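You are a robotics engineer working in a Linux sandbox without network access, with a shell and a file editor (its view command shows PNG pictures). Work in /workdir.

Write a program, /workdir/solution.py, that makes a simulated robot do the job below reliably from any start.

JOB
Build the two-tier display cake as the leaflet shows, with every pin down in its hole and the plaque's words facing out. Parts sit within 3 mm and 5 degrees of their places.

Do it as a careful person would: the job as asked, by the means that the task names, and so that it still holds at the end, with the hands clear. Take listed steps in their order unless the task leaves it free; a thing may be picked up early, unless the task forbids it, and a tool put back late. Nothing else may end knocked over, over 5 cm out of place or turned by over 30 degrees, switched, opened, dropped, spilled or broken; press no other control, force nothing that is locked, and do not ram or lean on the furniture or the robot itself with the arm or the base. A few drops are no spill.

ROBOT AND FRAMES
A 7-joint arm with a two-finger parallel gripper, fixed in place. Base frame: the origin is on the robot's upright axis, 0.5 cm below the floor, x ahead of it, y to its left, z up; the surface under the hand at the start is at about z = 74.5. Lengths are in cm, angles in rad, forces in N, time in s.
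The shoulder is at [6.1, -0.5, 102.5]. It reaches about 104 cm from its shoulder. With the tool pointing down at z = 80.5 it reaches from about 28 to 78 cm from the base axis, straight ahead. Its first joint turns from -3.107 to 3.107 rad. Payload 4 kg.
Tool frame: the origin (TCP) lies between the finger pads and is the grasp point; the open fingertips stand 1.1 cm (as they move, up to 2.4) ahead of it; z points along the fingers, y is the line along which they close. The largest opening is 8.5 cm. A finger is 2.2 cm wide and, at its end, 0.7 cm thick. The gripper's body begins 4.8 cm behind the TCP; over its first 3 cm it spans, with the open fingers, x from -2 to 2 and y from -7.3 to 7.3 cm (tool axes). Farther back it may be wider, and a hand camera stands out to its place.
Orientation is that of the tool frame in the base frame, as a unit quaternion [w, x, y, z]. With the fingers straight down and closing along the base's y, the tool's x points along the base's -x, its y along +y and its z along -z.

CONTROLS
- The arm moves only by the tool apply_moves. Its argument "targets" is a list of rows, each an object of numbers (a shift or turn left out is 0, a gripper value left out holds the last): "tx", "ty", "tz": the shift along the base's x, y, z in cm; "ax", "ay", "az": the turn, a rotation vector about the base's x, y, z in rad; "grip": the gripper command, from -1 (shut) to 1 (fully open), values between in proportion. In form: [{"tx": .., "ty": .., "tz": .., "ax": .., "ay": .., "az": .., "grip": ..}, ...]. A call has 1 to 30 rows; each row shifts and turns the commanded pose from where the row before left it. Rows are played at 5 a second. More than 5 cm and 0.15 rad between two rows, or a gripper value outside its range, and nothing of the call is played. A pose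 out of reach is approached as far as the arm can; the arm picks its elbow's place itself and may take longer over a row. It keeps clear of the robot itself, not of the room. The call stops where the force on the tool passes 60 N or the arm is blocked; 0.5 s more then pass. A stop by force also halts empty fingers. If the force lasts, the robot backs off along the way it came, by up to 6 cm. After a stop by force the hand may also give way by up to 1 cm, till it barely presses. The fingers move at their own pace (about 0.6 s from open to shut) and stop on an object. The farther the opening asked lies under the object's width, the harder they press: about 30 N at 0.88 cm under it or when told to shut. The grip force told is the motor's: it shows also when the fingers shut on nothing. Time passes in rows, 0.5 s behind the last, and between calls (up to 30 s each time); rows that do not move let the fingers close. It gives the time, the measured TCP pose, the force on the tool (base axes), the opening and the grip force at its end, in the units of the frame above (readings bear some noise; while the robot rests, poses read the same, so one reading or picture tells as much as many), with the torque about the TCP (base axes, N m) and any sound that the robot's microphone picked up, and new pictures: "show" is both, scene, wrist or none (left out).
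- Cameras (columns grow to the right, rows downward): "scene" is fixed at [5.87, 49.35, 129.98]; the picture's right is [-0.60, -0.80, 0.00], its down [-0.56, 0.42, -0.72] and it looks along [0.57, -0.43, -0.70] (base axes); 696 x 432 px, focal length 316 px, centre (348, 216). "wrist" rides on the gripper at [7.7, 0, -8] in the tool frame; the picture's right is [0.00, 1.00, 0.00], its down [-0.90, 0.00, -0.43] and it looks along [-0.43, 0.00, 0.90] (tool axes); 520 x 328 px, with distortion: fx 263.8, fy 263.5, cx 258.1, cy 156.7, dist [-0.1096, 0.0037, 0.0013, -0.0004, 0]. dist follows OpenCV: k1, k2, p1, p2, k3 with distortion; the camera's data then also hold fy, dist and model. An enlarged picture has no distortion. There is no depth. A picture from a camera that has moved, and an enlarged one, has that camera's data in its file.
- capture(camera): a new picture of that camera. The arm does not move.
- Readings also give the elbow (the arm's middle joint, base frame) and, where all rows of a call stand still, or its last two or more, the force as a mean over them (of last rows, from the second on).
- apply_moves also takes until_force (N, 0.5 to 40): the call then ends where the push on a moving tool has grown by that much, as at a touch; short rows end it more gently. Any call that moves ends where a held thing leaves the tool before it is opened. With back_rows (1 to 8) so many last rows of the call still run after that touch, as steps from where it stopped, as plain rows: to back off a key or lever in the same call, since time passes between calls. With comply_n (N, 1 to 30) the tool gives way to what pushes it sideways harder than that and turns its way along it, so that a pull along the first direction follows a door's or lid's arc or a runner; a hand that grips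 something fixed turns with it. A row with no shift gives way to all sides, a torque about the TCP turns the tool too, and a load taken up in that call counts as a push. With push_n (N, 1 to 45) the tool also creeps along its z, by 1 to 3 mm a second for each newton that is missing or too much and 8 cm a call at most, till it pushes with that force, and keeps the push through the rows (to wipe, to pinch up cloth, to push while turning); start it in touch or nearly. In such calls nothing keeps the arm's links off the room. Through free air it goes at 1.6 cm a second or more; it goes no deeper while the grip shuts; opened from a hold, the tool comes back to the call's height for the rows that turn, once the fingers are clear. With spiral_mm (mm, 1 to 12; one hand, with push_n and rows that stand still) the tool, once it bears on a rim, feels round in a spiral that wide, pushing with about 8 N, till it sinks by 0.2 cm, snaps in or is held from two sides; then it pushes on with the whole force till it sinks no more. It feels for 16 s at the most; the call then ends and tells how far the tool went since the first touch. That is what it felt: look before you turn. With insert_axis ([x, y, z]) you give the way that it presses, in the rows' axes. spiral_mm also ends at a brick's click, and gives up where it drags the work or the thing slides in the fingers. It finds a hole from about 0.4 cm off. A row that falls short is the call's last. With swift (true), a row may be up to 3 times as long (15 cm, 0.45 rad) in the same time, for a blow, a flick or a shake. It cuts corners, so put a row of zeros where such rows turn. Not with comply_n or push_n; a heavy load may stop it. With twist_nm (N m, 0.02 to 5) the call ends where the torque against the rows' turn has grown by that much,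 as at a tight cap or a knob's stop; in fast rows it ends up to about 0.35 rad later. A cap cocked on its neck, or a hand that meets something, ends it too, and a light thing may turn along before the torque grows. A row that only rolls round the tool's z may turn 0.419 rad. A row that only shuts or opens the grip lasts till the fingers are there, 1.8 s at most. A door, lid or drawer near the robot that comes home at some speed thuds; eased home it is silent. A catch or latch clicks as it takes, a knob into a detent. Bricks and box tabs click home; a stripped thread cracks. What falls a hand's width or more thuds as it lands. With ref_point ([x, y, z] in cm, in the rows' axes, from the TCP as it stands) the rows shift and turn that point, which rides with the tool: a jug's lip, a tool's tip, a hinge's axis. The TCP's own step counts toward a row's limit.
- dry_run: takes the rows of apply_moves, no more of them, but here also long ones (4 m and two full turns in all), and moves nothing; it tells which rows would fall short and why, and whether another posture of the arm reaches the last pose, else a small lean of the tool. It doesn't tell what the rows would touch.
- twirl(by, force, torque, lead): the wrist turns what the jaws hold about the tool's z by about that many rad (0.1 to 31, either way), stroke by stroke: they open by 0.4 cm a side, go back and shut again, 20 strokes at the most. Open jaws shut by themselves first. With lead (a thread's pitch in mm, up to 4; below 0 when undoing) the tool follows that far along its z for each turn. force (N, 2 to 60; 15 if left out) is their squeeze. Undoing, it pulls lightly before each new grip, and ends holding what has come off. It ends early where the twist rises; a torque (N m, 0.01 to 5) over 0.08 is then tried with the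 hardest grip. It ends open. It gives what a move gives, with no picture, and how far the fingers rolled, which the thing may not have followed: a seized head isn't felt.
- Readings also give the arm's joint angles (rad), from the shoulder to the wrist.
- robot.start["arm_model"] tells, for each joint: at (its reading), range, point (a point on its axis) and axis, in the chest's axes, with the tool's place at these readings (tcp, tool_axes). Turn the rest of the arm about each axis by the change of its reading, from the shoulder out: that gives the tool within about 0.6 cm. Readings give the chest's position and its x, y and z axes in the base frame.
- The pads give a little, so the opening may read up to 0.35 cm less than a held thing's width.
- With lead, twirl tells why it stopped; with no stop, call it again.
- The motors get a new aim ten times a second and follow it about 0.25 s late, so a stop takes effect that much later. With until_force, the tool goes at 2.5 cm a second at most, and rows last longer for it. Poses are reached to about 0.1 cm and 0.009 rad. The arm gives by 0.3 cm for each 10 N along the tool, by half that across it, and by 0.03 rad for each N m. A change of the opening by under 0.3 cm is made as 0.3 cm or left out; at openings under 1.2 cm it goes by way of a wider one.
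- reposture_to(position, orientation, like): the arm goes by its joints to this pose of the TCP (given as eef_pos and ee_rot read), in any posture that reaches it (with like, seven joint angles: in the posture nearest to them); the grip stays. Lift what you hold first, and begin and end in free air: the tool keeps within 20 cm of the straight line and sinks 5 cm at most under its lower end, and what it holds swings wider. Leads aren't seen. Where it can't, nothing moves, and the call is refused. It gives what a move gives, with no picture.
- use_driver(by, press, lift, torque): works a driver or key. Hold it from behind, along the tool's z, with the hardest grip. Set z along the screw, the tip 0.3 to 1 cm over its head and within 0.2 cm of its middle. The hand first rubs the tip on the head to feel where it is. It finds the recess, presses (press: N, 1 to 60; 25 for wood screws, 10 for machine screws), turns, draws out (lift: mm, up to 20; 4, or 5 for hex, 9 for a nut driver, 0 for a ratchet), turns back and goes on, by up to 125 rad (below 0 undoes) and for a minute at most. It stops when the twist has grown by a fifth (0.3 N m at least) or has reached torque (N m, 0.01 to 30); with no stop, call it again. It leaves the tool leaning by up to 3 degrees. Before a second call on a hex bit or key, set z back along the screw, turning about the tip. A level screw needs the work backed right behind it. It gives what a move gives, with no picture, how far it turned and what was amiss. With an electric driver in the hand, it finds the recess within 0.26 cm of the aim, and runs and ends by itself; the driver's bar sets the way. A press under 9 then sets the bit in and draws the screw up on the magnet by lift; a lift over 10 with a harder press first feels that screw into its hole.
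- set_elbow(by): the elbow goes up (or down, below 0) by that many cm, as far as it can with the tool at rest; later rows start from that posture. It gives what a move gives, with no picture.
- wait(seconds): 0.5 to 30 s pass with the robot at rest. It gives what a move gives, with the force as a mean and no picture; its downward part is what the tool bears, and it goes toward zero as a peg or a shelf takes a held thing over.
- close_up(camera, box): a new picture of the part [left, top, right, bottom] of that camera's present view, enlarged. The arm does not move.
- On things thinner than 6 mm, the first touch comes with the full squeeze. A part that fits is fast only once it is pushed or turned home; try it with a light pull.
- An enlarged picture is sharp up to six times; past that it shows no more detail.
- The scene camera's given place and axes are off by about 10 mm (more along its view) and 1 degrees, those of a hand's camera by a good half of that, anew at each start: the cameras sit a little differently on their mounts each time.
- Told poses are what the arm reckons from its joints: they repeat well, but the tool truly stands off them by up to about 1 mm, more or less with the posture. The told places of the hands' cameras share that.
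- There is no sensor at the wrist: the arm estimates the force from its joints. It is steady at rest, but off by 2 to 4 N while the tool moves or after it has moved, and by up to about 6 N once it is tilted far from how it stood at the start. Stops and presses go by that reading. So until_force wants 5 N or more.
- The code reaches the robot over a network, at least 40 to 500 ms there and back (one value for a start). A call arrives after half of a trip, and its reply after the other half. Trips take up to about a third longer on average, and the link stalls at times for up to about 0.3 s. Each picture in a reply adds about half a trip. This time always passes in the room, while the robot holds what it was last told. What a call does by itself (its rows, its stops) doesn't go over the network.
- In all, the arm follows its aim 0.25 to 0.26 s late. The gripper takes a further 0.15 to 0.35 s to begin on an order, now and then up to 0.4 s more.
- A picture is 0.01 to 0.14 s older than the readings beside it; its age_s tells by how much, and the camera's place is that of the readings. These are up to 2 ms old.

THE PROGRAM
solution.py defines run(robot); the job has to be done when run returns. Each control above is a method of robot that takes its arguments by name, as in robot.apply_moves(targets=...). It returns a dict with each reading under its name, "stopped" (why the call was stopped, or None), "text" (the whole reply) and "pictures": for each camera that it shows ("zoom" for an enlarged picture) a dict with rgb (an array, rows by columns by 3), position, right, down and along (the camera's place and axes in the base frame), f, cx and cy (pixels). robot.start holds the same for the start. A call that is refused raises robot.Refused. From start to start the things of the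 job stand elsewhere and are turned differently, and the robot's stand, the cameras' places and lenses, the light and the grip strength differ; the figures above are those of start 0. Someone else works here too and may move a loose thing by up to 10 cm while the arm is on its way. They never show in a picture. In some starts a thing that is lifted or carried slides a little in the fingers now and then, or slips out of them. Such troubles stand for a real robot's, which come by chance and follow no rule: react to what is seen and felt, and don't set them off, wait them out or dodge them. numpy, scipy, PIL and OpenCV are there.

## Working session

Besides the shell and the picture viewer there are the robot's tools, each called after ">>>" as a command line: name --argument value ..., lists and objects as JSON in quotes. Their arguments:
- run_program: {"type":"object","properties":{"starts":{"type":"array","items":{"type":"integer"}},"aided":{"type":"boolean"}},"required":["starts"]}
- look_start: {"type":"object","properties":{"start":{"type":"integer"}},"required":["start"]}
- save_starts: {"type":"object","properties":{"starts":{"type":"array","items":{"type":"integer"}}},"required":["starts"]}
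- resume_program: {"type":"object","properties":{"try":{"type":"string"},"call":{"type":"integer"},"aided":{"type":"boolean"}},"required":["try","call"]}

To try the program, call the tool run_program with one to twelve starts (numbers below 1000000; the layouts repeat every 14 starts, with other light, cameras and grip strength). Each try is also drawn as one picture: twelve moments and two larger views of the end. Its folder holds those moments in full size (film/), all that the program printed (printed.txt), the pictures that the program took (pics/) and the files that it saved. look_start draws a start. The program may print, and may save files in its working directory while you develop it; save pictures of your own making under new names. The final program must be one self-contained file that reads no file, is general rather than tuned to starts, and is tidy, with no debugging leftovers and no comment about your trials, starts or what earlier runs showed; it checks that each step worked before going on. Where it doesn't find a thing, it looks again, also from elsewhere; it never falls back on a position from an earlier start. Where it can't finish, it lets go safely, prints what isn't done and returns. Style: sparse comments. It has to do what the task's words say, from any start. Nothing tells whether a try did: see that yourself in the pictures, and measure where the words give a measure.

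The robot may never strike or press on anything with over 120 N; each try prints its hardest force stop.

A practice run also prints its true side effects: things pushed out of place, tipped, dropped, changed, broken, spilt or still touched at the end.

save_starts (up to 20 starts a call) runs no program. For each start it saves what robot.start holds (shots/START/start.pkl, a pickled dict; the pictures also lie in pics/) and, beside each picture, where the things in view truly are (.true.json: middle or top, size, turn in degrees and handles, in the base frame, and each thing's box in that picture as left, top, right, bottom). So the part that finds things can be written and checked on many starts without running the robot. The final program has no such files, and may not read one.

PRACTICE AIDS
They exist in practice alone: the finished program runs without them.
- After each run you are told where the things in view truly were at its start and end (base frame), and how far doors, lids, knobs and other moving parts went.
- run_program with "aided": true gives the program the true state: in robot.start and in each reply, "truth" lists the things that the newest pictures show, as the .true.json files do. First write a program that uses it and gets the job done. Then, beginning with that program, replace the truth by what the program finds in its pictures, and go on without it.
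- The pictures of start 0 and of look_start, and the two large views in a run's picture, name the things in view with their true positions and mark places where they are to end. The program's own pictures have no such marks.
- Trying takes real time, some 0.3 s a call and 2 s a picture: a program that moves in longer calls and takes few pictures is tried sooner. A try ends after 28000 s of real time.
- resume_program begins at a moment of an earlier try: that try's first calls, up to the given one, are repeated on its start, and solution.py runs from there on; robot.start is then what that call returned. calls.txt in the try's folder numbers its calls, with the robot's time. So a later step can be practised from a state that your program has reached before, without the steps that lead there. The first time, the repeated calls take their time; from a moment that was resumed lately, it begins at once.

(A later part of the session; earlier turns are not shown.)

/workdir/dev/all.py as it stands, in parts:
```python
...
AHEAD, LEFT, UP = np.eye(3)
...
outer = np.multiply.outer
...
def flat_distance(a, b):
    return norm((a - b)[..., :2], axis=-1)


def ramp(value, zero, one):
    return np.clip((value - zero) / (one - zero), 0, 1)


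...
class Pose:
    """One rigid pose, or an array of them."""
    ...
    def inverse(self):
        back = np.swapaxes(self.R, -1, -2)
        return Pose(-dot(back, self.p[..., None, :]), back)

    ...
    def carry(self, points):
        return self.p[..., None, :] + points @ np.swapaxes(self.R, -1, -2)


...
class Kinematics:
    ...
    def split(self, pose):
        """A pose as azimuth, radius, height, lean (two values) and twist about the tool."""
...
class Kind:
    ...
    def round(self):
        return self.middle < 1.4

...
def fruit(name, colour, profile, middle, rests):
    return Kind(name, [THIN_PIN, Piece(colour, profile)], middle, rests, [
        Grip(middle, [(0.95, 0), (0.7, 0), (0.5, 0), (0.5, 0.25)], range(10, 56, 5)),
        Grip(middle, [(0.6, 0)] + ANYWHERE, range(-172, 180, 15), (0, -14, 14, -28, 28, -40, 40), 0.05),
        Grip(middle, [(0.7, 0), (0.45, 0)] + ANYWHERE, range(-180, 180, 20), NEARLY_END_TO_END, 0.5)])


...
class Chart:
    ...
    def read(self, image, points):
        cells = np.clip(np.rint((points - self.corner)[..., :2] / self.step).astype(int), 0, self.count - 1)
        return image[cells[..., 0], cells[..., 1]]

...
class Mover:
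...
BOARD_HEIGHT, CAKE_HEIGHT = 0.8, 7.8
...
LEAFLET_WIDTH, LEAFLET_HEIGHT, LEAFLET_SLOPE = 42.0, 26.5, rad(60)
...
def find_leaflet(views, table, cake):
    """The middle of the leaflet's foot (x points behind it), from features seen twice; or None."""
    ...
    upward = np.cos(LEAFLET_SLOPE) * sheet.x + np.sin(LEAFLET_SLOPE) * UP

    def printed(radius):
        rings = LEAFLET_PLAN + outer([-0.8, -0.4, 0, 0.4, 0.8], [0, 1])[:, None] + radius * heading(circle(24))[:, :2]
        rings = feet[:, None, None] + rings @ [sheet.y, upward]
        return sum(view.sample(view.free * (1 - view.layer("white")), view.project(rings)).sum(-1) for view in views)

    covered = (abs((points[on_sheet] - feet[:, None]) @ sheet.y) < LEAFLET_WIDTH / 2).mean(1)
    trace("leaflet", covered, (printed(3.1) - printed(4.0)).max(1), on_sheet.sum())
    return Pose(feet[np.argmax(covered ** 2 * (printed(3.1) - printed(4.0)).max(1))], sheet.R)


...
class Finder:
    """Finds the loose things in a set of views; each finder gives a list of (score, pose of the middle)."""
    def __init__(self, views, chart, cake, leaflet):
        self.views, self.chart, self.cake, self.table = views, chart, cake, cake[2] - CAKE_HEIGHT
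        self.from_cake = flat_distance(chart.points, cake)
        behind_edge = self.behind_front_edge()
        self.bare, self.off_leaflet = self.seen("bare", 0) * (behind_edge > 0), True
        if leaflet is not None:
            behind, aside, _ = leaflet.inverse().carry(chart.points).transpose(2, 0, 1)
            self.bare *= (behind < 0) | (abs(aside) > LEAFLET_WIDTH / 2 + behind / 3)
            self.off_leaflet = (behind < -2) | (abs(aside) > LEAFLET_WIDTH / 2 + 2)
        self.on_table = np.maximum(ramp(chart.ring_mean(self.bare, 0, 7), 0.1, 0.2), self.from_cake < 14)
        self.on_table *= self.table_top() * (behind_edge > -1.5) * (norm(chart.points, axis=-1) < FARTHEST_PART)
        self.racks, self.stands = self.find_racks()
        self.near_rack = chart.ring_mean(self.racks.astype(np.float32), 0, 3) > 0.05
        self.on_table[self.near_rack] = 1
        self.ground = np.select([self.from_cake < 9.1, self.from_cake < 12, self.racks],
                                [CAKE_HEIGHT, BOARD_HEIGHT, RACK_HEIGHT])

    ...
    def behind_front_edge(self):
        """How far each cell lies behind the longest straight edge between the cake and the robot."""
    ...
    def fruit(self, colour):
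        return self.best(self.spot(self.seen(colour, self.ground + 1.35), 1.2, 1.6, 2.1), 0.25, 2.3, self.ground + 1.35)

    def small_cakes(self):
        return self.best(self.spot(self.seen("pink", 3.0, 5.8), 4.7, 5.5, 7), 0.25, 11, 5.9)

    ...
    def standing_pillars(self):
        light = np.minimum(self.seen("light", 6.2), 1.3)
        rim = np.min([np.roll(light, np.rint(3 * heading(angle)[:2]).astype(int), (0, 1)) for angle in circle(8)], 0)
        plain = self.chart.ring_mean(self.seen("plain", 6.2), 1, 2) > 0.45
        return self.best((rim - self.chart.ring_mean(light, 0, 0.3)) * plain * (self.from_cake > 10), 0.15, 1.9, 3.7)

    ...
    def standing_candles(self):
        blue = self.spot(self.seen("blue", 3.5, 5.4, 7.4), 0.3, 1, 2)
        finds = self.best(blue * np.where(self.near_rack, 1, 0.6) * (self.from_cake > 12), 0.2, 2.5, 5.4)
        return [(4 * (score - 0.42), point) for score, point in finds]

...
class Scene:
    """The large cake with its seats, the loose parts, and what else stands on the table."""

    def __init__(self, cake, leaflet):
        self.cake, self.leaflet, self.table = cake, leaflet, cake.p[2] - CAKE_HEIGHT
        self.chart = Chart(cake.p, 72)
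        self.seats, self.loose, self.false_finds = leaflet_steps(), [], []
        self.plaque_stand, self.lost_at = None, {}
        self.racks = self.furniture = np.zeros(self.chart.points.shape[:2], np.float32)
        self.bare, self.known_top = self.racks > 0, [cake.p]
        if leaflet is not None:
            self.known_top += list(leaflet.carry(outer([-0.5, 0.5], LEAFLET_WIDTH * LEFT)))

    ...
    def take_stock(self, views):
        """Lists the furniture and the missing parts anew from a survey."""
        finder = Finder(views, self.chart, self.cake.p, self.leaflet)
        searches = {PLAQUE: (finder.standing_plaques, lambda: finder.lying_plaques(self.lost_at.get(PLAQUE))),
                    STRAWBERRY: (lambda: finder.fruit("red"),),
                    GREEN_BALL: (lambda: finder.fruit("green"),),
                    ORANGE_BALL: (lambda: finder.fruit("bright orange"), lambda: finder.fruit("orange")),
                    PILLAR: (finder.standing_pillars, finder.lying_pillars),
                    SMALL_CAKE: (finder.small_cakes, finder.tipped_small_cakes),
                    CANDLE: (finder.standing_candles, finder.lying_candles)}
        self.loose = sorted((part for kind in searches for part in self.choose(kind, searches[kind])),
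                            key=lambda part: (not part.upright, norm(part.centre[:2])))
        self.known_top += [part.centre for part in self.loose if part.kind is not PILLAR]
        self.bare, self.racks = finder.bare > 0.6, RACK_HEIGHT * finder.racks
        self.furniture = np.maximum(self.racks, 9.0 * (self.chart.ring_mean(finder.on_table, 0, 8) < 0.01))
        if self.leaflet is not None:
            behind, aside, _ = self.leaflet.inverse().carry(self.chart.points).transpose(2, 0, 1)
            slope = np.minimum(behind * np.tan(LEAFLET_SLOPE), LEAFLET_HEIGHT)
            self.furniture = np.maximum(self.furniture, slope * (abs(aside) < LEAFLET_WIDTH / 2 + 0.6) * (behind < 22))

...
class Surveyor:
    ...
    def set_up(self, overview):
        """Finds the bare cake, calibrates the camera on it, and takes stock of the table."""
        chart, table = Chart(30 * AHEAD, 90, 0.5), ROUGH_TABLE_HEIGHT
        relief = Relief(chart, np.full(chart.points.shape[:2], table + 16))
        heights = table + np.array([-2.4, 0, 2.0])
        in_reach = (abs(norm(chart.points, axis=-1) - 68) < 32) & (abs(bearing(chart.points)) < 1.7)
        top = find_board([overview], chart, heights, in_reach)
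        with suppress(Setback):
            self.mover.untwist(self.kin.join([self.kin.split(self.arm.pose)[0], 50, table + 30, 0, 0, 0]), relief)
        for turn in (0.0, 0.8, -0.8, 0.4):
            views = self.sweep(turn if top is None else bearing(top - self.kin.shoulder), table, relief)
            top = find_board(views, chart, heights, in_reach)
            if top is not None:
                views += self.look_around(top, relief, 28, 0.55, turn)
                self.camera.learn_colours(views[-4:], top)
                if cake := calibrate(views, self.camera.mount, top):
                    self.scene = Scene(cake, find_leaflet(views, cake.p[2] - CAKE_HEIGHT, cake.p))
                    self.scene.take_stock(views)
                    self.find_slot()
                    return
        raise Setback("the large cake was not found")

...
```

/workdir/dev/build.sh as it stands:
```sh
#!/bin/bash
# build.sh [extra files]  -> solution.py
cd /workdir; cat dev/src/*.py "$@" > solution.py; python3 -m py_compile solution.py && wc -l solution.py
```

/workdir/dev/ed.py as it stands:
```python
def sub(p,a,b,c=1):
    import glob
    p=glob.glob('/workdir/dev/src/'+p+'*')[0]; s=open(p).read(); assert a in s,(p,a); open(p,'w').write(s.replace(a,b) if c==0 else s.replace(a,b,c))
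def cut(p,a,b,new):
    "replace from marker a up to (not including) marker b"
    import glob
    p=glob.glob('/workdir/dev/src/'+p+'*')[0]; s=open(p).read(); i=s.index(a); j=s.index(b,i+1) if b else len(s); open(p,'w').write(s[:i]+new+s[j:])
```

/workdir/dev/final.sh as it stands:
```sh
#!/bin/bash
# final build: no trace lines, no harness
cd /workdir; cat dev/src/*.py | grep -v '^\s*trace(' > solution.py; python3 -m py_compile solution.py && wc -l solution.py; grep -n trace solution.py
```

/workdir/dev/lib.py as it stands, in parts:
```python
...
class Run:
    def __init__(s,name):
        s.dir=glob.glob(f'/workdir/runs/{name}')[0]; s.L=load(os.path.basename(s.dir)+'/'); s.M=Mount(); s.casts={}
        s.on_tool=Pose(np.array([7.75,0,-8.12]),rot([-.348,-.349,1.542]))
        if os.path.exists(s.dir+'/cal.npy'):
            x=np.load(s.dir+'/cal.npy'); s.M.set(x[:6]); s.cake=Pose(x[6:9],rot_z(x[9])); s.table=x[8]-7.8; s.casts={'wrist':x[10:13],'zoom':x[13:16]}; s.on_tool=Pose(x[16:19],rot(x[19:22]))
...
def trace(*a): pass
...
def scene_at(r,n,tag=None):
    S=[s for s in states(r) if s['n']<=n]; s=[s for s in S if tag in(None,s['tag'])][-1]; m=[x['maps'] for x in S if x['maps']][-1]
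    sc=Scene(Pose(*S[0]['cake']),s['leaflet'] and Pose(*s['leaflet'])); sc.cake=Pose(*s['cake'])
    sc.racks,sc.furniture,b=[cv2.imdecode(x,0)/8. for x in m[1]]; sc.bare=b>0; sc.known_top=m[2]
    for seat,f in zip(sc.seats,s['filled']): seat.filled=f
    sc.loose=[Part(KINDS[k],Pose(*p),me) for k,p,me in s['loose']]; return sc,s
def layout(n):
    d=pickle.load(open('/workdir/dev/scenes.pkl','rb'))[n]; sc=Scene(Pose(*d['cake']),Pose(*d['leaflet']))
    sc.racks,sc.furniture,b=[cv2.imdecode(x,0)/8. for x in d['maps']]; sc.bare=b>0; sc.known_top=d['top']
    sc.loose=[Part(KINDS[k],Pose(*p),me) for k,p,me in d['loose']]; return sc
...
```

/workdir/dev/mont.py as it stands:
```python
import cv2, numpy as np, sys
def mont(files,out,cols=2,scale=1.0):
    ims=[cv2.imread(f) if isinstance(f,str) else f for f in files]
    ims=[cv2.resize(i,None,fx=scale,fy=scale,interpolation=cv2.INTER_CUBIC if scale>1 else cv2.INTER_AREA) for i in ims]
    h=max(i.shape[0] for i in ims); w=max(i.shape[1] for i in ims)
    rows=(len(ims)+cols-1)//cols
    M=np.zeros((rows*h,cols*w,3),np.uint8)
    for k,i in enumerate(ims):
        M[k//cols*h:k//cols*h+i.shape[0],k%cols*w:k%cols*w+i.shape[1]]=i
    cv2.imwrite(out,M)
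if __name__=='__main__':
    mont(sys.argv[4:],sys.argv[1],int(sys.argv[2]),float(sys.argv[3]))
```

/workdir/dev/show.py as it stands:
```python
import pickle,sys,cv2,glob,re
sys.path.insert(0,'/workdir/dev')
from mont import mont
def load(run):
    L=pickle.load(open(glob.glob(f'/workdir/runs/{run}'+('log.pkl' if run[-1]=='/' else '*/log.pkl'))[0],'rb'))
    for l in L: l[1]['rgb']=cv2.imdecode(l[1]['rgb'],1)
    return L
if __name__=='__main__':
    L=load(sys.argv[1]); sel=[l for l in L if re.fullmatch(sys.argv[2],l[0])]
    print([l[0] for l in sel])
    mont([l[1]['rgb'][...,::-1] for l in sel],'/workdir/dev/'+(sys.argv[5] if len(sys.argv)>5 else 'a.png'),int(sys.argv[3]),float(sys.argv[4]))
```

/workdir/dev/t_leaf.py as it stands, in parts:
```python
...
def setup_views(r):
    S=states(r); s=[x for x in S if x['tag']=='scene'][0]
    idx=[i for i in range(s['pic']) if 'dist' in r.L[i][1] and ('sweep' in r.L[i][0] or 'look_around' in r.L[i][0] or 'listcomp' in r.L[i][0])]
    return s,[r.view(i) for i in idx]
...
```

```bash
cd /workdir/dev && python3 - <<'E'
from ed import *
sub('72_','''    trace("leaflet", covered, (printed(3.1) - printed(4.0)).max(1), on_sheet.sum())
''','')
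sub('76_','''    def __init__(self, cake, leaflet):
        self.cake, self.leaflet, self.table = cake, leaflet, cake.p[2] - CAKE_HEIGHT''','''    def __init__(self, cake):
        self.cake, self.leaflet, self.table = cake, None, cake.p[2] - CAKE_HEIGHT''')
sub('76_','''        if leaflet is not None:
            self.known_top += list(leaflet.carry(outer([-0.5, 0.5], LEAFLET_WIDTH * LEFT)))
''','')
sub('76_','''        finder = Finder(views''','''        self.leaflet = find_leaflet(views, self.table, self.cake.p) or self.leaflet
        finder = Finder(views''')
sub('76_','''            behind, aside, _ = self.leaflet.inverse()''','''            self.known_top += list(self.leaflet.carry(outer([-0.5, 0.5], LEAFLET_WIDTH * LEFT)))
            behind, aside, _ = self.leaflet.inverse()''')
sub('85_','Scene(cake, find_leaflet(views, cake.p[2] - CAKE_HEIGHT, cake.p))','Scene(cake)')
s=open('lib.py').read()
s=s.replace("sc=Scene(Pose(*S[0]['cake']),s['leaflet'] and Pose(*s['leaflet']));","sc=Scene(Pose(*S[0]['cake'])); sc.leaflet=s['leaflet'] and Pose(*s['leaflet']);")
s=s.replace("sc=Scene(Pose(*d['cake']),Pose(*d['leaflet']))","sc=Scene(Pose(*d['cake'])); sc.leaflet=Pose(*d['leaflet'])")
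open('lib.py','w').write(s)
E
cd .. && cat > dev/t_stock.py <<'E'
"""initial stock on all recorded set-ups: margins of chosen finds against the best rejected ones"""
from t_leaf import *
import lib
D=pickle.load(open('dev/leaf.pkl','rb'))
names=sorted([n for n in D if len(D[n][0])],key=lambda x:int(x[9:])%14)[int(sys.argv[1])::2]
for n in names:
    r=Run(n); s,views=setup_views(r); sc=Scene(Pose(*s['cake'])); sc.leaflet=find_leaflet(views,sc.table,sc.cake.p)
    F=Finder(views,sc.chart,sc.cake.p,sc.leaflet)
    be=F.behind_front_edge(); o=f'{n[9:]:>3} L{int(n[9:])%14:<2} edge {sc.chart.read(be,sc.cake.p):.0f} area {F.on_table.sum()/1600:.0f} st{len(F.stands)}'
    for nm,f,k in (('R',F.fruit('red'),3),('G',F.fruit('green'),3),('O',F.fruit('bright orange'),3),('P',F.standing_pillars(),3),('S',F.small_cakes(),1),('C',F.standing_candles(),6)):
        v=sorted([a-.5*ramp(flat_distance(p.p,sc.cake.p),52,70) for a,p in f],reverse=True)+[-9]*9
        o+=f' {nm} {v[k-1]:.2f}/'+(f'{v[k]:.2f}' if v[k]>-9 else '-')
    print(o,flush=True)
E
(python3 dev/t_stock.py 0 > dev/st0.txt & python3 dev/t_stock.py 1 > dev/st1.txt; wait); sort -k2,2V dev/st0.txt dev/st1.txt
```

```text
 28 L0  edge 26 area 79 st1 R 0.86/- G 0.77/- O 0.87/- P 0.48/- S 0.70/- C 1.51/-
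 42 L0  edge 26 area 79 st1 R 0.85/- G 0.73/- O 0.91/0.54 P 0.62/- S 0.78/- C 1.68/-
 56 L0  edge 26 area 80 st1 R 0.86/- G 0.78/- O 0.91/0.45 P 0.50/- S 0.75/- C 1.29/-
 70 L0  edge 26 area 80 st1 R 0.85/- G 0.82/- O 0.81/0.49 P 0.40/- S 0.69/- C 1.51/-
 84 L0  edge 26 area 79 st1 R 0.86/- G 0.75/- O 0.95/0.41 P 0.47/- S 0.74/- C 0.58/-
 29 L1  edge 25 area 78 st1 R 0.78/- G 0.79/- O 0.80/0.31 P -9.00/- S 0.74/- C 1.43/-
 71 L1  edge 25 area 74 st1 R 0.86/- G 0.83/- O 0.91/0.55 P 0.22/- S 0.81/0.32 C 1.36/-
 85 L1  edge 25 area 79 st1 R 0.84/0.42 G 0.80/- O 0.93/0.50 P 0.20/- S 0.78/- C 1.44/-
 30 L2  edge 28 area 78 st1 R 0.86/- G 0.61/- O 0.92/0.33 P 0.48/- S 0.73/-0.17 C 0.96/-
 44 L2  edge 28 area 78 st1 R 0.76/- G 0.60/- O 0.90/0.44 P 0.41/- S 0.72/- C 0.65/-
 58 L2  edge 28 area 77 st1 R 0.82/- G 0.57/- O 0.85/- P 0.49/- S 0.69/- C 1.13/-
 72 L2  edge 28 area 76 st1 R 0.76/- G 0.57/- O 0.87/- P 0.57/- S 0.73/- C 1.63/-
 31 L3  edge 27 area 68 st1 R 0.80/- G 0.80/- O 0.77/- P 0.34/- S 0.62/0.00 C 0.94/-
 45 L3  edge 27 area 69 st1 R 0.85/- G 0.80/- O 0.80/- P 0.45/- S 0.84/- C 1.57/-
 59 L3  edge 27 area 69 st1 R 0.82/- G 0.81/- O 0.77/0.35 P 0.49/- S 0.60/- C 1.65/-
 73 L3  edge 27 area 69 st1 R 0.75/- G 0.82/- O 0.66/0.32 P 0.37/- S 0.69/- C 1.13/-
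 32 L4  edge 28 area 78 st1 R 0.83/- G 0.85/- O 0.89/- P 0.44/- S 0.80/- C 0.17/-
 46 L4  edge 28 area 78 st1 R 0.77/- G 0.86/- O 0.72/- P 0.45/- S 0.69/-0.00 C 1.15/-
 60 L4  edge 28 area 78 st1 R 0.75/- G 0.79/- O 0.80/0.49 P 0.40/- S 0.76/- C 1.34/-
 74 L4  edge 28 area 76 st1 R 0.76/- G 0.84/- O 0.83/0.49 P 0.59/- S 0.75/- C 1.12/-
 33 L5  edge 27 area 80 st1 R 0.88/- G 0.83/- O 0.92/0.56 P 0.42/0.22 S 0.78/- C 0.21/-
 47 L5  edge 27 area 80 st1 R 0.88/- G 0.88/- O 0.89/0.55 P 0.50/- S 0.80/- C 1.34/-
 61 L5  edge 27 area 80 st1 R 0.87/- G 0.87/- O 0.89/0.62 P 0.53/- S 0.72/- C 1.06/-
 75 L5  edge 27 area 80 st1 R 0.87/- G 0.86/- O 0.93/- P 0.47/- S 0.72/- C 0.93/-
 34 L6  edge 32 area 73 st1 R 0.82/0.34 G 0.83/- O 0.91/0.59 P 0.63/0.23 S 0.75/-0.11 C 0.94/-
 48 L6  edge 32 area 77 st1 R 0.84/0.33 G 0.85/- O 0.79/- P 0.50/- S 0.77/- C 0.99/-
 62 L6  edge 32 area 77 st1 R 0.84/0.28 G 0.85/- O 0.86/0.44 P 0.48/0.20 S 0.70/- C 1.26/-
 76 L6  edge 32 area 77 st1 R 0.82/0.26 G 0.84/- O 0.73/0.51 P 0.45/- S 0.73/- C 0.88/-
 35 L7  edge 28 area 66 st1 R 0.82/- G 0.84/- O 0.93/0.42 P 0.34/0.17 S 0.77/- C 0.24/-
 49 L7  edge 28 area 63 st1 R 0.82/- G 0.86/- O 0.89/- P 0.43/- S 0.77/- C 1.56/-
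 63 L7  edge 28 area 65 st1 R 0.79/- G 0.76/- O 0.90/0.61 P 0.50/- S 0.80/- C 1.60/-
 77 L7  edge 28 area 65 st1 R 0.81/0.26 G 0.81/- O 0.90/- P 0.47/- S 0.83/- C 1.57/-
 36 L8  edge 27 area 73 st1 R 0.85/- G 0.77/- O 0.76/0.42 P 0.64/- S 0.67/- C 1.70/-
 50 L8  edge 27 area 72 st1 R 0.88/- G 0.77/- O 0.87/- P 0.44/- S 0.74/- C 0.72/-
 64 L8  edge 27 area 70 st1 R 0.87/- G 0.67/- O 0.85/- P 0.60/0.14 S 0.71/- C 1.62/-
 78 L8  edge 27 area 71 st1 R 0.84/- G 0.81/- O 0.76/- P 0.44/- S 0.72/- C 0.58/-
 37 L9  edge 25 area 79 st1 R 0.85/- G 0.76/- O 0.92/0.42 P 0.44/- S 0.73/- C 1.36/-
 65 L9  edge 25 area 80 st1 R 0.84/- G 0.78/- O 0.89/- P 0.69/- S 0.72/- C 1.47/-
 79 L9  edge 25 area 80 st1 R 0.86/- G 0.76/- O 0.86/- P 0.53/- S 0.68/- C 1.45/-
 38 L10 edge 28 area 71 st1 R 0.84/- G 0.70/- O 0.93/0.60 P 0.54/- S 0.67/- C 1.08/-
 52 L10 edge 28 area 70 st1 R 0.85/- G 0.68/- O 0.93/- P 0.51/- S 0.75/- C 1.36/-
 66 L10 edge 29 area 71 st1 R 0.85/- G 0.73/- O 0.88/- P 0.57/- S 0.69/- C 1.41/-
 80 L10 edge 28 area 71 st1 R 0.85/- G 0.73/- O 0.90/0.49 P 0.56/- S 0.76/- C 1.19/-
 39 L11 edge 24 area 75 st1 R 0.85/- G 0.79/- O 0.79/- P 0.57/- S 0.75/- C 1.23/-
 67 L11 edge 24 area 74 st1 R 0.81/- G 0.73/- O 0.85/- P 0.52/- S 0.56/0.01 C 1.62/-
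 81 L11 edge 24 area 74 st1 R 0.77/- G 0.74/- O 0.86/0.46 P 0.51/- S 0.73/0.06 C 1.54/-
 40 L12 edge 25 area 79 st1 R 0.78/- G 0.82/- O 0.84/0.45 P 0.49/- S 0.70/- C 1.32/-
 54 L12 edge 25 area 79 st1 R 0.78/- G 0.76/- O 0.94/- P 0.61/- S 0.75/0.01 C 1.63/-
 68 L12 edge 25 area 79 st1 R 0.76/- G 0.80/0.34 O 0.91/0.27 P 0.56/- S 0.80/- C 1.48/-
 82 L12 edge 25 area 76 st1 R 0.76/- G 0.73/- O 0.92/0.57 P 0.56/- S 0.68/- C 1.34/-
110 L12 edge 25 area 79 st1 R 0.73/- G 0.76/- O 0.87/- P 0.56/- S 0.68/- C 1.19/-
 41 L13 edge 24 area 75 st1 R 0.82/- G 0.73/- O 0.70/0.50 P 0.45/- S 0.76/- C 1.21/-0.82
 69 L13 edge 24 area 76 st1 R 0.83/- G 0.82/- O 0.62/0.42 P 0.35/- S 0.73/0.01 C 1.35/-
 83 L13 edge 24 area 75 st1 R 0.82/- G 0.68/- O 0.80/0.51 P 0.55/- S 0.73/- C 1.25/-
```

```bash
cd /workdir && df -h . | tail -1; du -sh runs; dev/final.sh; python3 dev/lint.py; dev/build.sh dev/x_dev.py
```

```text
/dev/vda        252G   13G   69G  16% /
12G	runs
2335 solution.py
unused def run
unused def __matmul__
2422 solution.py
```

>>> run_program --starts '[110,114,115,116,117,118,119,120]'

```text
start 110: the program ran to its end; ended at 1542 s after 842 calls; force stops 0; side effects: none; picture: runs/044_start110/film.png
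truly, at the start (base frame, cm): large display cake middle [42.6, 42.2, 78.2], turned -53.0 degrees; wax strawberry middle [19.9, 77.2, 75.6], turned -79.0 degrees; green melon ball middle [38.1, 75.1, 75.3], turned -43.0 degrees; orange melon ball middle [36.8, 55.4, 75.3], turned -164.0 degrees; wax strawberry middle [20.4, 45.5, 75.6], turned 97.0 degrees; green melon ball middle [16.4, 46.3, 75.9], turned 28.0 degrees; orange melon ball middle [0.6, 58.9, 75.3], turned -160.0 degrees; wax strawberry middle [43.6, 72.0, 75.7], turned -34.0 degrees; green melon ball middle [28.4, 41.3, 76.1], turned -61.0 degrees; orange melon ball middle [31.4, 71.2, 75.3], turned 154.0 degrees; cake pillar middle [16.5, 44.3, 77.4], turned -21.0 degrees; cake pillar middle [54.5, 24.7, 77.4], turned -60.0 degrees; cake pillar middle [42.3, 23.2, 77.4], turned -100.0 degrees; small display cake middle [67.1, 45.4, 79.2], turned -123.0 degrees; birthday candle middle [51.0, -2.0, 78.8], turned 124.0 degrees; birthday candle middle [44.7, 15.8, 78.8], turned 124.0 degrees
truly, at the end (base frame, cm): large display cake middle [42.6, 42.2, 78.2], turned -53.0 degrees; wax strawberry middle [41.8, 49.3, 83.0], turned -38.0 degrees; green melon ball middle [49.4, 44.3, 82.6], turned 94.0 degrees; orange melon ball middle [45.8, 35.9, 82.6], turned 42.0 degrees; wax strawberry middle [36.9, 37.9, 83.0], turned -6.0 degrees; green melon ball middle [37.4, 47.0, 82.6], turned -149.0 degrees; orange melon ball middle [46.5, 48.1, 82.6], turned -75.0 degrees; wax strawberry middle [49.2, 39.4, 83.0], turned -167.0 degrees; green melon ball middle [41.0, 35.3, 82.6], turned -129.0 degrees; orange melon ball middle [35.5, 42.6, 82.6], turned 147.0 degrees; cake pillar middle [43.1, 38.6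, 83.8], turned 70.0 degrees; cake pillar middle [45.5, 44.4, 83.8], turned -100.0 degrees; small display cake middle [42.7, 42.2, 90.9], turned -53.0 degrees; birthday candle middle [44.2, 45.6, 94.2], turned 146.0 degrees; birthday candle middle [44.9, 39.3, 94.2], turned -65.0 degrees; birthday candle middle [40.4, 45.2, 94.2], turned -46.0 degrees
[118 p45 t224] SETBACK the arm stopped on its way (stopped in row 9: the held thing left the tool; the commanded pose is now the measured one)
[842 p273 t1542] END 20 real 1089 cpu 101

start 114: the program ran to its end; ended at 1291 s after 662 calls; force stops 0; side effects: none; picture: runs/044_start114/film.png
truly, at the start (base frame, cm): large display cake middle [42.7, 46.9, 77.8], turned -71.0 degrees; wax strawberry middle [14.2, 47.8, 75.2], turned 175.0 degrees; green melon ball middle [21.1, 54.6, 76.6], turned -10.0 degrees; orange melon ball middle [10.2, 68.4, 74.9], turned 8.0 degrees; wax strawberry middle [7.2, 72.0, 75.1], turned 125.0 degrees; green melon ball middle [32.1, 75.4, 74.9], turned -124.0 degrees; orange melon ball middle [18.2, 75.9, 75.6], turned 123.0 degrees; wax strawberry middle [19.8, 73.3, 75.2], turned -132.0 degrees; green melon ball middle [26.9, 50.1, 74.9], turned 10.0 degrees; orange melon ball middle [37.2, 28.1, 74.9], turned -139.0 degrees; cake pillar middle [39.1, 7.3, 77.0], turned 86.0 degrees; cake pillar middle [72.6, 17.0, 77.0], turned 50.0 degrees; cake pillar middle [33.2, 17.6, 77.0], turned 24.0 degrees; small display cake middle [59.0, 28.1, 78.8], turned -71.0 degrees; birthday candle middle [48.7, 4.7, 78.4], turned 111.0 degrees; birthday candle middle [46.4, 23.5, 78.4], turned 111.0 degrees
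truly, at the end (base frame, cm): large display cake middle [42.7, 46.9, 77.8], turned -71.0 degrees; wax strawberry middle [36.0, 44.5, 82.5], turned 80.0 degrees; green melon ball middle [39.1, 40.8, 82.2], turned 54.0 degrees; orange melon ball middle [43.8, 39.9, 82.2], turned -133.0 degrees; wax strawberry middle [44.0, 53.8, 82.5], turned -10.0 degrees; green melon ball middle [49.8, 46.8, 82.2], turned 92.0 degrees; orange melon ball middle [36.1, 49.4, 82.2], turned 145.0 degrees; wax strawberry middle [48.1, 42.3, 82.5], turned 47.0 degrees; green melon ball middle [39.2, 53.0, 82.2], turned 56.0 degrees; orange melon ball middle [48.2, 51.4, 82.2], turned 66.0 degrees; cake pillar middle [40.0, 49.3, 83.4], turned -60.0 degrees; cake pillar middle [42.1, 43.4, 83.4], turned -76.0 degrees; small display cake middle [42.7, 46.9, 90.5], turned 49.0 degrees; birthday candle middle [40.3, 44.1, 93.8], turned 115.0 degrees; birthday candle middle [39.1, 47.6, 93.8], turned -124.0 degrees; birthday candle middle [41.5, 50.4, 93.8], turned 41.0 degrees
[662 p216 t1291] END 20 real 945 cpu 85

start 115: the program ran to its end; ended at 1521 s after 714 calls; force stops 0; side effects: none; picture: runs/044_start115/film.png
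truly, at the start (base frame, cm): large display cake middle [63.3, 17.7, 78.4], turned -87.0 degrees; wax strawberry middle [69.6, 56.8, 75.8], turned -2.0 degrees; green melon ball middle [64.4, 36.3, 76.3], turned 151.0 degrees; orange melon ball middle [65.5, 41.3, 75.6], turned -64.0 degrees; wax strawberry middle [40.2, 26.3, 75.9], turned 78.0 degrees; green melon ball middle [32.1, 49.3, 75.6], turned 152.0 degrees; orange melon ball middle [50.7, 22.5, 75.5], turned 119.0 degrees; wax strawberry middle [40.0, 4.4, 75.8], turned 54.0 degrees; green melon ball middle [28.7, 51.4, 75.8], turned -99.0 degrees; orange melon ball middle [66.9, 30.2, 76.1], turned -127.0 degrees; cake pillar middle [47.9, -0.9, 77.7], turned 17.0 degrees; cake pillar middle [45.3, -11.7, 77.7], turned 15.0 degrees; cake pillar middle [73.7, 0.8, 77.7], turned -157.0 degrees; small display cake middle [84.5, -0.2, 79.5], turned -87.0 degrees; birthday candle middle [59.9, -24.6, 79.0], turned 112.0 degrees; birthday candle middle [57.4, -5.8, 79.0], turned 112.0 degrees
truly, at the end (base frame, cm): large display cake middle [63.3, 17.7, 78.4], turned -87.0 degrees; wax strawberry middle [67.2, 11.8, 83.2], turned 55.0 degrees; green melon ball middle [70.1, 15.6, 82.9], turned -58.0 degrees; orange melon ball middle [57.6, 21.9, 82.9], turned -105.0 degrees; wax strawberry middle [56.2, 17.2, 83.2], turned 2.0 degrees; green melon ball middle [58.1, 12.8, 82.9], turned -109.0 degrees; orange melon ball middle [69.8, 20.4, 82.9], turned -83.0 degrees; wax strawberry middle [66.5, 24.0, 83.2], turned -131.0 degrees; green melon ball middle [61.6, 24.6, 82.9], turned -85.0 degrees; orange melon ball middle [62.5, 10.6, 82.9], turned 130.0 degrees; cake pillar middle [66.9, 17.8,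 84.0], turned 111.0 degrees; cake pillar middle [61.6, 14.4, 84.0], turned -132.0 degrees; cake pillar middle [61.3, 20.6, 84.0], turned -123.0 degrees; small display cake middle [63.3, 17.6, 91.1], turned -87.0 degrees; birthday candle middle [60.0, 19.3, 94.5], turned 20.0 degrees; birthday candle middle [66.6, 16.0, 94.5], turned 175.0 degrees
[714 p232 t1521] END 20 real 1056 cpu 98

start 116: the program ran to its end; ended at 1555 s after 747 calls; force stops 0; side effects: none; picture: runs/044_start116/film.png
truly, at the start (base frame, cm): large display cake middle [45.5, 45.9, 78.8], turned -57.0 degrees; wax strawberry middle [13.0, 73.5, 76.2], turned 128.0 degrees; green melon ball middle [35.1, 33.1, 76.7], turned -150.0 degrees; orange melon ball middle [6.1, 59.6, 76.2], turned 158.0 degrees; wax strawberry middle [20.1, 34.9, 76.3], turned 46.0 degrees; green melon ball middle [12.2, 50.4, 76.7], turned 168.0 degrees; orange melon ball middle [29.4, 87.7, 76.7], turned 82.0 degrees; wax strawberry middle [23.0, 85.6, 76.3], turned 32.0 degrees; green melon ball middle [44.7, 61.8, 75.9], turned -20.0 degrees; orange melon ball middle [39.0, 57.1, 76.7], turned 127.0 degrees; cake pillar middle [37.9, 10.1, 78.0], turned 46.0 degrees; cake pillar middle [36.2, 17.7, 78.0], turned -83.0 degrees; cake pillar middle [61.1, 1.8, 78.0], turned -175.0 degrees; small display cake middle [68.8, 27.6, 79.8], turned -34.0 degrees; birthday candle middle [50.5, 6.8, 79.4], turned 122.0 degrees; birthday candle middle [44.7, 24.9, 79.4], turned 122.0 degrees
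truly, at the end (base frame, cm): large display cake middle [45.5, 45.9, 78.8], turned -57.0 degrees; wax strawberry middle [45.1, 53.0, 83.6], turned -70.0 degrees; green melon ball middle [43.4, 39.1, 83.2], turned -130.0 degrees; orange melon ball middle [49.7, 51.5, 83.2], turned -116.0 degrees; wax strawberry middle [39.5, 42.0, 83.6], turned -139.0 degrees; green melon ball middle [40.6, 51.1, 83.2], turned -10.0 degrees; orange melon ball middle [38.4, 46.7, 83.2], turned -12.0 degrees; wax strawberry middle [51.8, 42.7, 83.6], turned 138.0 degrees; green melon ball middle [52.4, 47.5, 83.2], turned 168.0 degrees; orange melon ball middle [48.3, 39.3, 83.2], turned -76.0 degrees; cake pillar middle [45.7, 42.3, 84.4], turned 132.0 degrees; small display cake middle [45.5, 45.9, 91.5], turned -56.0 degrees; birthday candle middle [49.2, 46.1, 94.8], turned 67.0 degrees; birthday candle middle [43.5, 48.9, 94.8], turned -69.0 degrees; birthday candle middle [47.6, 42.8, 94.8], turned -55.0 degrees; birthday candle middle [47.2, 49.2, 94.8], turned -144.0 degrees
[747 p239 t1555] END 20 real 1071 cpu 87

start 117: the program ran to its end; ended at 1787 s after 787 calls; force stops 0; side effects: none; picture: runs/044_start117/film.png
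truly, at the start (base frame, cm): large display cake middle [40.8, 43.6, 78.7], turned -55.0 degrees; wax strawberry middle [34.7, 60.7, 76.2], turned -145.0 degrees; green melon ball middle [12.6, 50.8, 76.6], turned -95.0 degrees; orange melon ball middle [4.5, 54.9, 76.6], turned -138.0 degrees; wax strawberry middle [27.6, 73.4, 76.1], turned -150.0 degrees; green melon ball middle [-4.5, 70.1, 75.8], turned 142.0 degrees; orange melon ball middle [10.4, 78.3, 75.8], turned 66.0 degrees; wax strawberry middle [41.2, 63.9, 76.2], turned -176.0 degrees; green melon ball middle [28.6, 38.1, 76.6], turned -10.0 degrees; orange melon ball middle [16.3, 35.4, 75.8], turned 158.0 degrees; cake pillar middle [37.9, 11.2, 77.9], turned 27.0 degrees; cake pillar middle [64.4, -1.3, 77.9], turned -16.0 degrees; cake pillar middle [30.4, 24.2, 77.9], turned -16.0 degrees; small display cake middle [65.1, 34.1, 79.7], turned 49.0 degrees; birthday candle middle [51.5, 4.5, 79.3], turned 125.0 degrees; birthday candle middle [44.7, 22.2, 79.3], turned 125.0 degrees
truly, at the end (base frame, cm): large display cake middle [40.8, 43.6, 78.7], turned -55.0 degrees; wax strawberry middle [40.2, 50.7, 83.5], turned 145.0 degrees; green melon ball middle [39.0, 36.7, 83.1], turned -102.0 degrees; orange melon ball middle [43.9, 37.2, 83.1], turned 75.0 degrees; green melon ball middle [47.7, 45.4, 83.1], turned 116.0 degrees; orange melon ball middle [44.9, 49.4, 83.1], turned -69.0 degrees; wax strawberry middle [35.0, 39.6, 83.5], turned 108.0 degrees; green melon ball middle [35.8, 48.6, 83.1], turned 53.0 degrees; orange melon ball middle [33.7, 44.2, 83.1], turned -106.0 degrees; cake pillar middle [37.6, 45.2, 84.3], turned 88.0 degrees; cake pillar middle [43.8, 45.7, 84.3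], turned -115.0 degrees; cake pillar middle [41.2, 40.0, 84.3], turned -72.0 degrees; small display cake middle [40.9, 43.6, 91.4], turned 65.0 degrees; birthday candle middle [43.0, 40.6, 94.7], turned 174.0 degrees; birthday candle middle [44.6, 43.9, 94.7], turned -126.0 degrees; birthday candle middle [37.2, 43.3, 94.7], turned -124.0 degrees
[560 p180 t1302] SETBACK the small cake has been moved
[787 p261 t1787] END 20 real 1187 cpu 101

start 118: the program ran to its end; ended at 1708 s after 742 calls; force stops 0; side effects: none; picture: runs/044_start118/film.png
truly, at the start (base frame, cm): large display cake middle [45.7, 52.4, 78.4], turned 125.0 degrees; wax strawberry middle [41.8, 71.2, 75.8], turned -77.0 degrees; green melon ball middle [25.6, 48.5, 75.5], turned -36.0 degrees; orange melon ball middle [14.5, 55.7, 76.3], turned -108.0 degrees; wax strawberry middle [19.7, 83.4, 75.8], turned -168.0 degrees; green melon ball middle [11.9, 55.4, 76.2], turned -179.0 degrees; orange melon ball middle [12.1, 52.9, 75.7], turned 122.0 degrees; wax strawberry middle [27.5, 84.5, 75.8], turned 5.0 degrees; green melon ball middle [5.9, 73.5, 76.3], turned 30.0 degrees; orange melon ball middle [32.2, 49.4, 76.3], turned -24.0 degrees; cake pillar middle [31.5, 28.4, 77.6], turned 171.0 degrees; cake pillar middle [28.8, 33.1, 77.6], turned 72.0 degrees; cake pillar middle [63.8, 14.8, 77.6], turned 126.0 degrees; small display cake middle [58.7, 35.2, 79.4], turned -125.0 degrees; birthday candle middle [48.9, 11.0, 79.0], turned 128.0 degrees; birthday candle middle [41.3, 28.3, 79.0], turned 128.0 degrees
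truly, at the end (base frame, cm): large display cake middle [45.7, 52.4, 78.4], turned 125.0 degrees; wax strawberry middle [51.6, 56.5, 83.1], turned 95.0 degrees; green melon ball middle [38.9, 50.5, 82.8], turned -87.0 degrees; orange melon ball middle [52.8, 51.8, 82.8], turned 31.0 degrees; wax strawberry middle [39.3, 55.3, 83.1], turned -47.0 degrees; orange melon ball middle [41.7, 46.5, 82.8], turned -125.0 degrees; wax strawberry middle [46.4, 45.3, 83.1], turned 51.0 degrees; green melon ball middle [47.5, 59.2, 82.8], turned -6.0 degrees; orange melon ball middle [42.8, 58.8, 82.8], turned 7.0 degrees; small display cake middle [45.8, 52.4, 91.1], turned -114.0 degrees; birthday candle middle [49.5, 52.8, 94.4], turned 44.0 degrees; birthday candle middle [42.1, 52.0, 94.4], turned 158.0 degrees; birthday candle middle [44.3, 49.0, 94.4], turned -121.0 degrees; birthday candle middle [43.6, 55.4, 94.4], turned -91.0 degrees; birthday candle middle [47.3, 55.8, 94.4], turned -92.0 degrees; birthday candle middle [48.0, 49.5, 94.4], turned 119.0 degrees
[742 p235 t1707] END 20 real 1164 cpu 103

start 119: the program ran to its end; ended at 1423 s after 703 calls; force stops 0; side effects: none; picture: runs/044_start119/film.png
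truly, at the start (base frame, cm): large display cake middle [47.2, 55.4, 77.1], turned -131.0 degrees; wax strawberry middle [22.4, 52.9, 74.6], turned -141.0 degrees; green melon ball middle [9.0, 58.4, 75.2], turned 17.0 degrees; orange melon ball middle [36.3, 45.3, 74.2], turned -35.0 degrees; wax strawberry middle [40.9, 39.5, 74.5], turned -139.0 degrees; green melon ball middle [24.6, 81.6, 75.0], turned -130.0 degrees; orange melon ball middle [19.7, 49.6, 74.2], turned -126.0 degrees; wax strawberry middle [13.4, 83.0, 74.5], turned -98.0 degrees; green melon ball middle [13.4, 72.7, 74.2], turned 105.0 degrees; orange melon ball middle [31.0, 78.9, 74.2], turned 167.0 degrees; cake pillar middle [64.4, 9.8, 76.3], turned -94.0 degrees; cake pillar middle [38.9, 29.0, 76.3], turned -80.0 degrees; cake pillar middle [71.9, 16.8, 76.3], turned 120.0 degrees; small display cake middle [67.5, 41.2, 78.1], turned -9.0 degrees; birthday candle middle [61.1, 18.6, 77.7], turned 140.0 degrees; birthday candle middle [50.0, 34.0, 77.7], turned 140.0 degrees
truly, at the end (base frame, cm): large display cake middle [47.2, 55.4, 77.1], turned -131.0 degrees; wax strawberry middle [45.8, 48.4, 81.9], turned 85.0 degrees; green melon ball middle [40.1, 55.6, 81.6], turned -179.0 degrees; wax strawberry middle [41.9, 60.1, 81.9], turned -27.0 degrees; green melon ball middle [50.6, 49.1, 81.6], turned -11.0 degrees; orange melon ball middle [41.7, 51.0, 81.6], turned -37.0 degrees; orange melon ball middle [46.1, 62.4, 81.6], turned -176.0 degrees; cake pillar middle [43.8, 54.2, 82.7], turned -80.0 degrees; small display cake middle [47.1, 55.4, 89.8], turned -11.0 degrees; birthday candle middle [44.7, 52.6, 93.1], turned 144.0 degrees; birthday candle middle [46.0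, 58.8, 93.1], turned -97.0 degrees; birthday candle middle [48.3, 51.8, 93.1], turned -22.0 degrees; birthday candle middle [43.5, 56.1, 93.1], turned -172.0 degrees; birthday candle middle [49.6, 58.1, 93.1], turned -112.0 degrees; birthday candle middle [50.8, 54.6, 93.1], turned -127.0 degrees; birthday plaque middle [39.2, 62.5, 76.6], turned -131.0 degrees
[703 p227 t1423] END 20 real 986 cpu 80

start 120: the program ran to its end; ended at 1449 s after 766 calls; force stops 0; side effects: none; picture: runs/044_start120/film.png
truly, at the start (base frame, cm): large display cake middle [47.6, 39.8, 78.3], turned -38.0 degrees; wax strawberry middle [11.4, 64.6, 75.7], turned 74.0 degrees; green melon ball middle [39.7, 67.8, 75.4], turned -25.0 degrees; orange melon ball middle [21.8, 39.6, 75.4], turned -140.0 degrees; wax strawberry middle [29.1, 68.6, 75.7], turned 80.0 degrees; green melon ball middle [22.8, 75.4, 75.4], turned 114.0 degrees; orange melon ball middle [9.3, 62.0, 76.1], turned -75.0 degrees; wax strawberry middle [25.4, 28.6, 75.7], turned -121.0 degrees; green melon ball middle [43.3, 25.4, 76.2], turned -65.0 degrees; orange melon ball middle [7.4, 48.7, 75.4], turned -78.0 degrees; cake pillar middle [58.9, 20.3, 77.5], turned -143.0 degrees; cake pillar middle [41.2, 15.0, 77.5], turned -94.0 degrees; cake pillar middle [54.3, 23.8, 77.5], turned 179.0 degrees; small display cake middle [71.5, 30.6, 79.3], turned -28.0 degrees; birthday candle middle [64.3, 0.0, 78.9], turned 138.0 degrees; birthday candle middle [53.8, 15.8, 78.9], turned 138.0 degrees
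truly, at the end (base frame, cm): large display cake middle [47.6, 39.8, 78.3], turned -38.0 degrees; green melon ball middle [53.6, 43.7, 82.7], turned 108.0 degrees; orange melon ball middle [40.7, 38.3, 82.7], turned -30.0 degrees; wax strawberry middle [54.7, 38.9, 83.0], turned 97.0 degrees; green melon ball middle [48.0, 32.8, 82.7], turned -61.0 degrees; orange melon ball middle [52.4, 34.6, 82.7], turned 35.0 degrees; wax strawberry middle [43.3, 34.2, 83.0], turned 84.0 degrees; green melon ball middle [41.3, 43.1, 82.7], turned 84.0 degrees; orange melon ball middle [49.8, 46.6, 82.7], turned 47.0 degrees; cake pillar middle [49.9, 42.7, 83.9], turned 166.0 degrees; cake pillar middle [49.0, 36.6, 83.9], turned -146.0 degrees; cake pillar middle [44.1, 40.4, 83.9], turned -8.0 degrees; small display cake middle [47.6, 39.9, 91.0], turned -158.0 degrees; birthday candle middle [44.2, 38.5, 94.3], turned 100.0 degrees; birthday candle middle [50.6, 37.6, 94.3], turned 175.0 degrees; birthday candle middle [47.2, 36.3, 94.3], turned -82.0 degrees
[766 p250 t1449] END 20 real 1014 cpu 96
```

```bash
cd /workdir && cat > dev/audit.py <<'E'
import sys,glob,re,numpy as np
for d in sorted(glob.glob(f'/workdir/runs/{sys.argv[1]}_*')):
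    L=open(d+'/out.txt').read().split('\n')
    costs=[float(m[1]) for l in L if (m:=re.search(r'plan cost ([\d.]+)',l))]
    seated=[np.array(m[1].split(),float) for l in L if (m:=re.search(r'seated True.*\[([^\]]*)\]$',l))]
    S=np.array(seated)
    fel=0; worst=0
    for l in L:
        if ' felt ' in l: fel+=1
        if ' plan ' in l: fel=0
        if ' seated ' in l and 'small' not in l: worst=max(worst,fel)
    print(d.split('/')[-1],'hops',sum('HOP' in l for l in L),'NONE',sum('plan NONE' in l for l in L),'maxcost',max(costs),'notseated',sum('seated False' in l for l in L),'maxprobes',worst,
      'xy',np.hypot(S[:,0],S[:,1]).max().round(2),'z',S[:,2].min(),S[:,2].max(),'REF',sum('REFUSED' in l for l in L),'SHORT',sum('SHORT' in l for l in L),'STOP',sum(' STOP' in l for l in L),'SOUND',sum('SOUND' in l for l in L),'SB',sum('SETBACK' in l for l in L),L[-3][:30])
E
python3 dev/audit.py 044; grep -hE "STOP|SOUND|SHORT|REFUSED|seated False" runs/044_*/out.txt | cut -c1-190 | head -30
```

```text
044_start110 hops 9 NONE 0 maxcost 7.37 notseated 3 maxprobes 2 xy 0.08 z -0.18 0.11 REF 0 SHORT 0 STOP 1 SOUND 0 SB 1 The cake is built.
044_start114 hops 5 NONE 0 maxcost 9.52 notseated 0 maxprobes 1 xy 0.11 z -0.23 0.18 REF 0 SHORT 0 STOP 0 SOUND 0 SB 0 The cake is built.
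044_start115 hops 7 NONE 1 maxcost 10.2 notseated 0 maxprobes 1 xy 0.08 z -0.16 0.19 REF 0 SHORT 0 STOP 0 SOUND 0 SB 0 The cake is built.
044_start116 hops 9 NONE 0 maxcost 10.34 notseated 0 maxprobes 1 xy 0.13 z -0.24 0.19 REF 0 SHORT 0 STOP 0 SOUND 0 SB 0 The cake is built.
044_start117 hops 8 NONE 0 maxcost 11.5 notseated 2 maxprobes 1 xy 0.07 z -0.18 0.18 REF 0 SHORT 0 STOP 0 SOUND 0 SB 1 The cake is built.
044_start118 hops 8 NONE 1 maxcost 12.48 notseated 0 maxprobes 3 xy 0.07 z -0.15 0.21 REF 0 SHORT 0 STOP 0 SOUND 0 SB 0 The cake is built.
044_start119 hops 7 NONE 0 maxcost 8.68 notseated 0 maxprobes 2 xy 0.08 z -0.19 0.18 REF 0 SHORT 0 STOP 0 SOUND 0 SB 0 The cake is built.
044_start120 hops 10 NONE 0 maxcost 8.95 notseated 2 maxprobes 1 xy 0.14 z -0.12 0.19 REF 0 SHORT 0 STOP 0 SOUND 0 SB 0 The cake is built.
[117 p45 t222] STOP stopped in row 9: the held thing left the tool; the commanded pose is now the measured one [30.72, 59.83, 87.06] F[-2.2 -0.3  0.8]
[688 p221 t1266] seated False small cake [42.73 41.95 91.65] tilt 0.0 [-0.02  0.06  0.3 ]
[736 p237 t1352] seated False candle [40.44 45.   94.94] tilt 0.0 [ 0.01 -0.01  0.25]
[785 p253 t1442] seated False candle [44.08 45.66 94.99] tilt 0.0 [0.04 0.05 0.39]
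[490 p155 t1152] seated False pillar [41.12 40.15 85.04] tilt 0.0 [-0.01  0.06 -0.53]
[520 p166 t1216] seated False pillar [37.54 45.18 84.99] tilt 0.0 [ 0.05 -0.05 -0.5 ]
[513 p165 t996] seated False pillar [49.   36.59 84.56] tilt 0.0 [ 0.02  0.06 -0.53]
[543 p176 t1046] seated False pillar [44.09 40.31 84.55] tilt 0.0 [-0.01 -0.01 -0.53]
```

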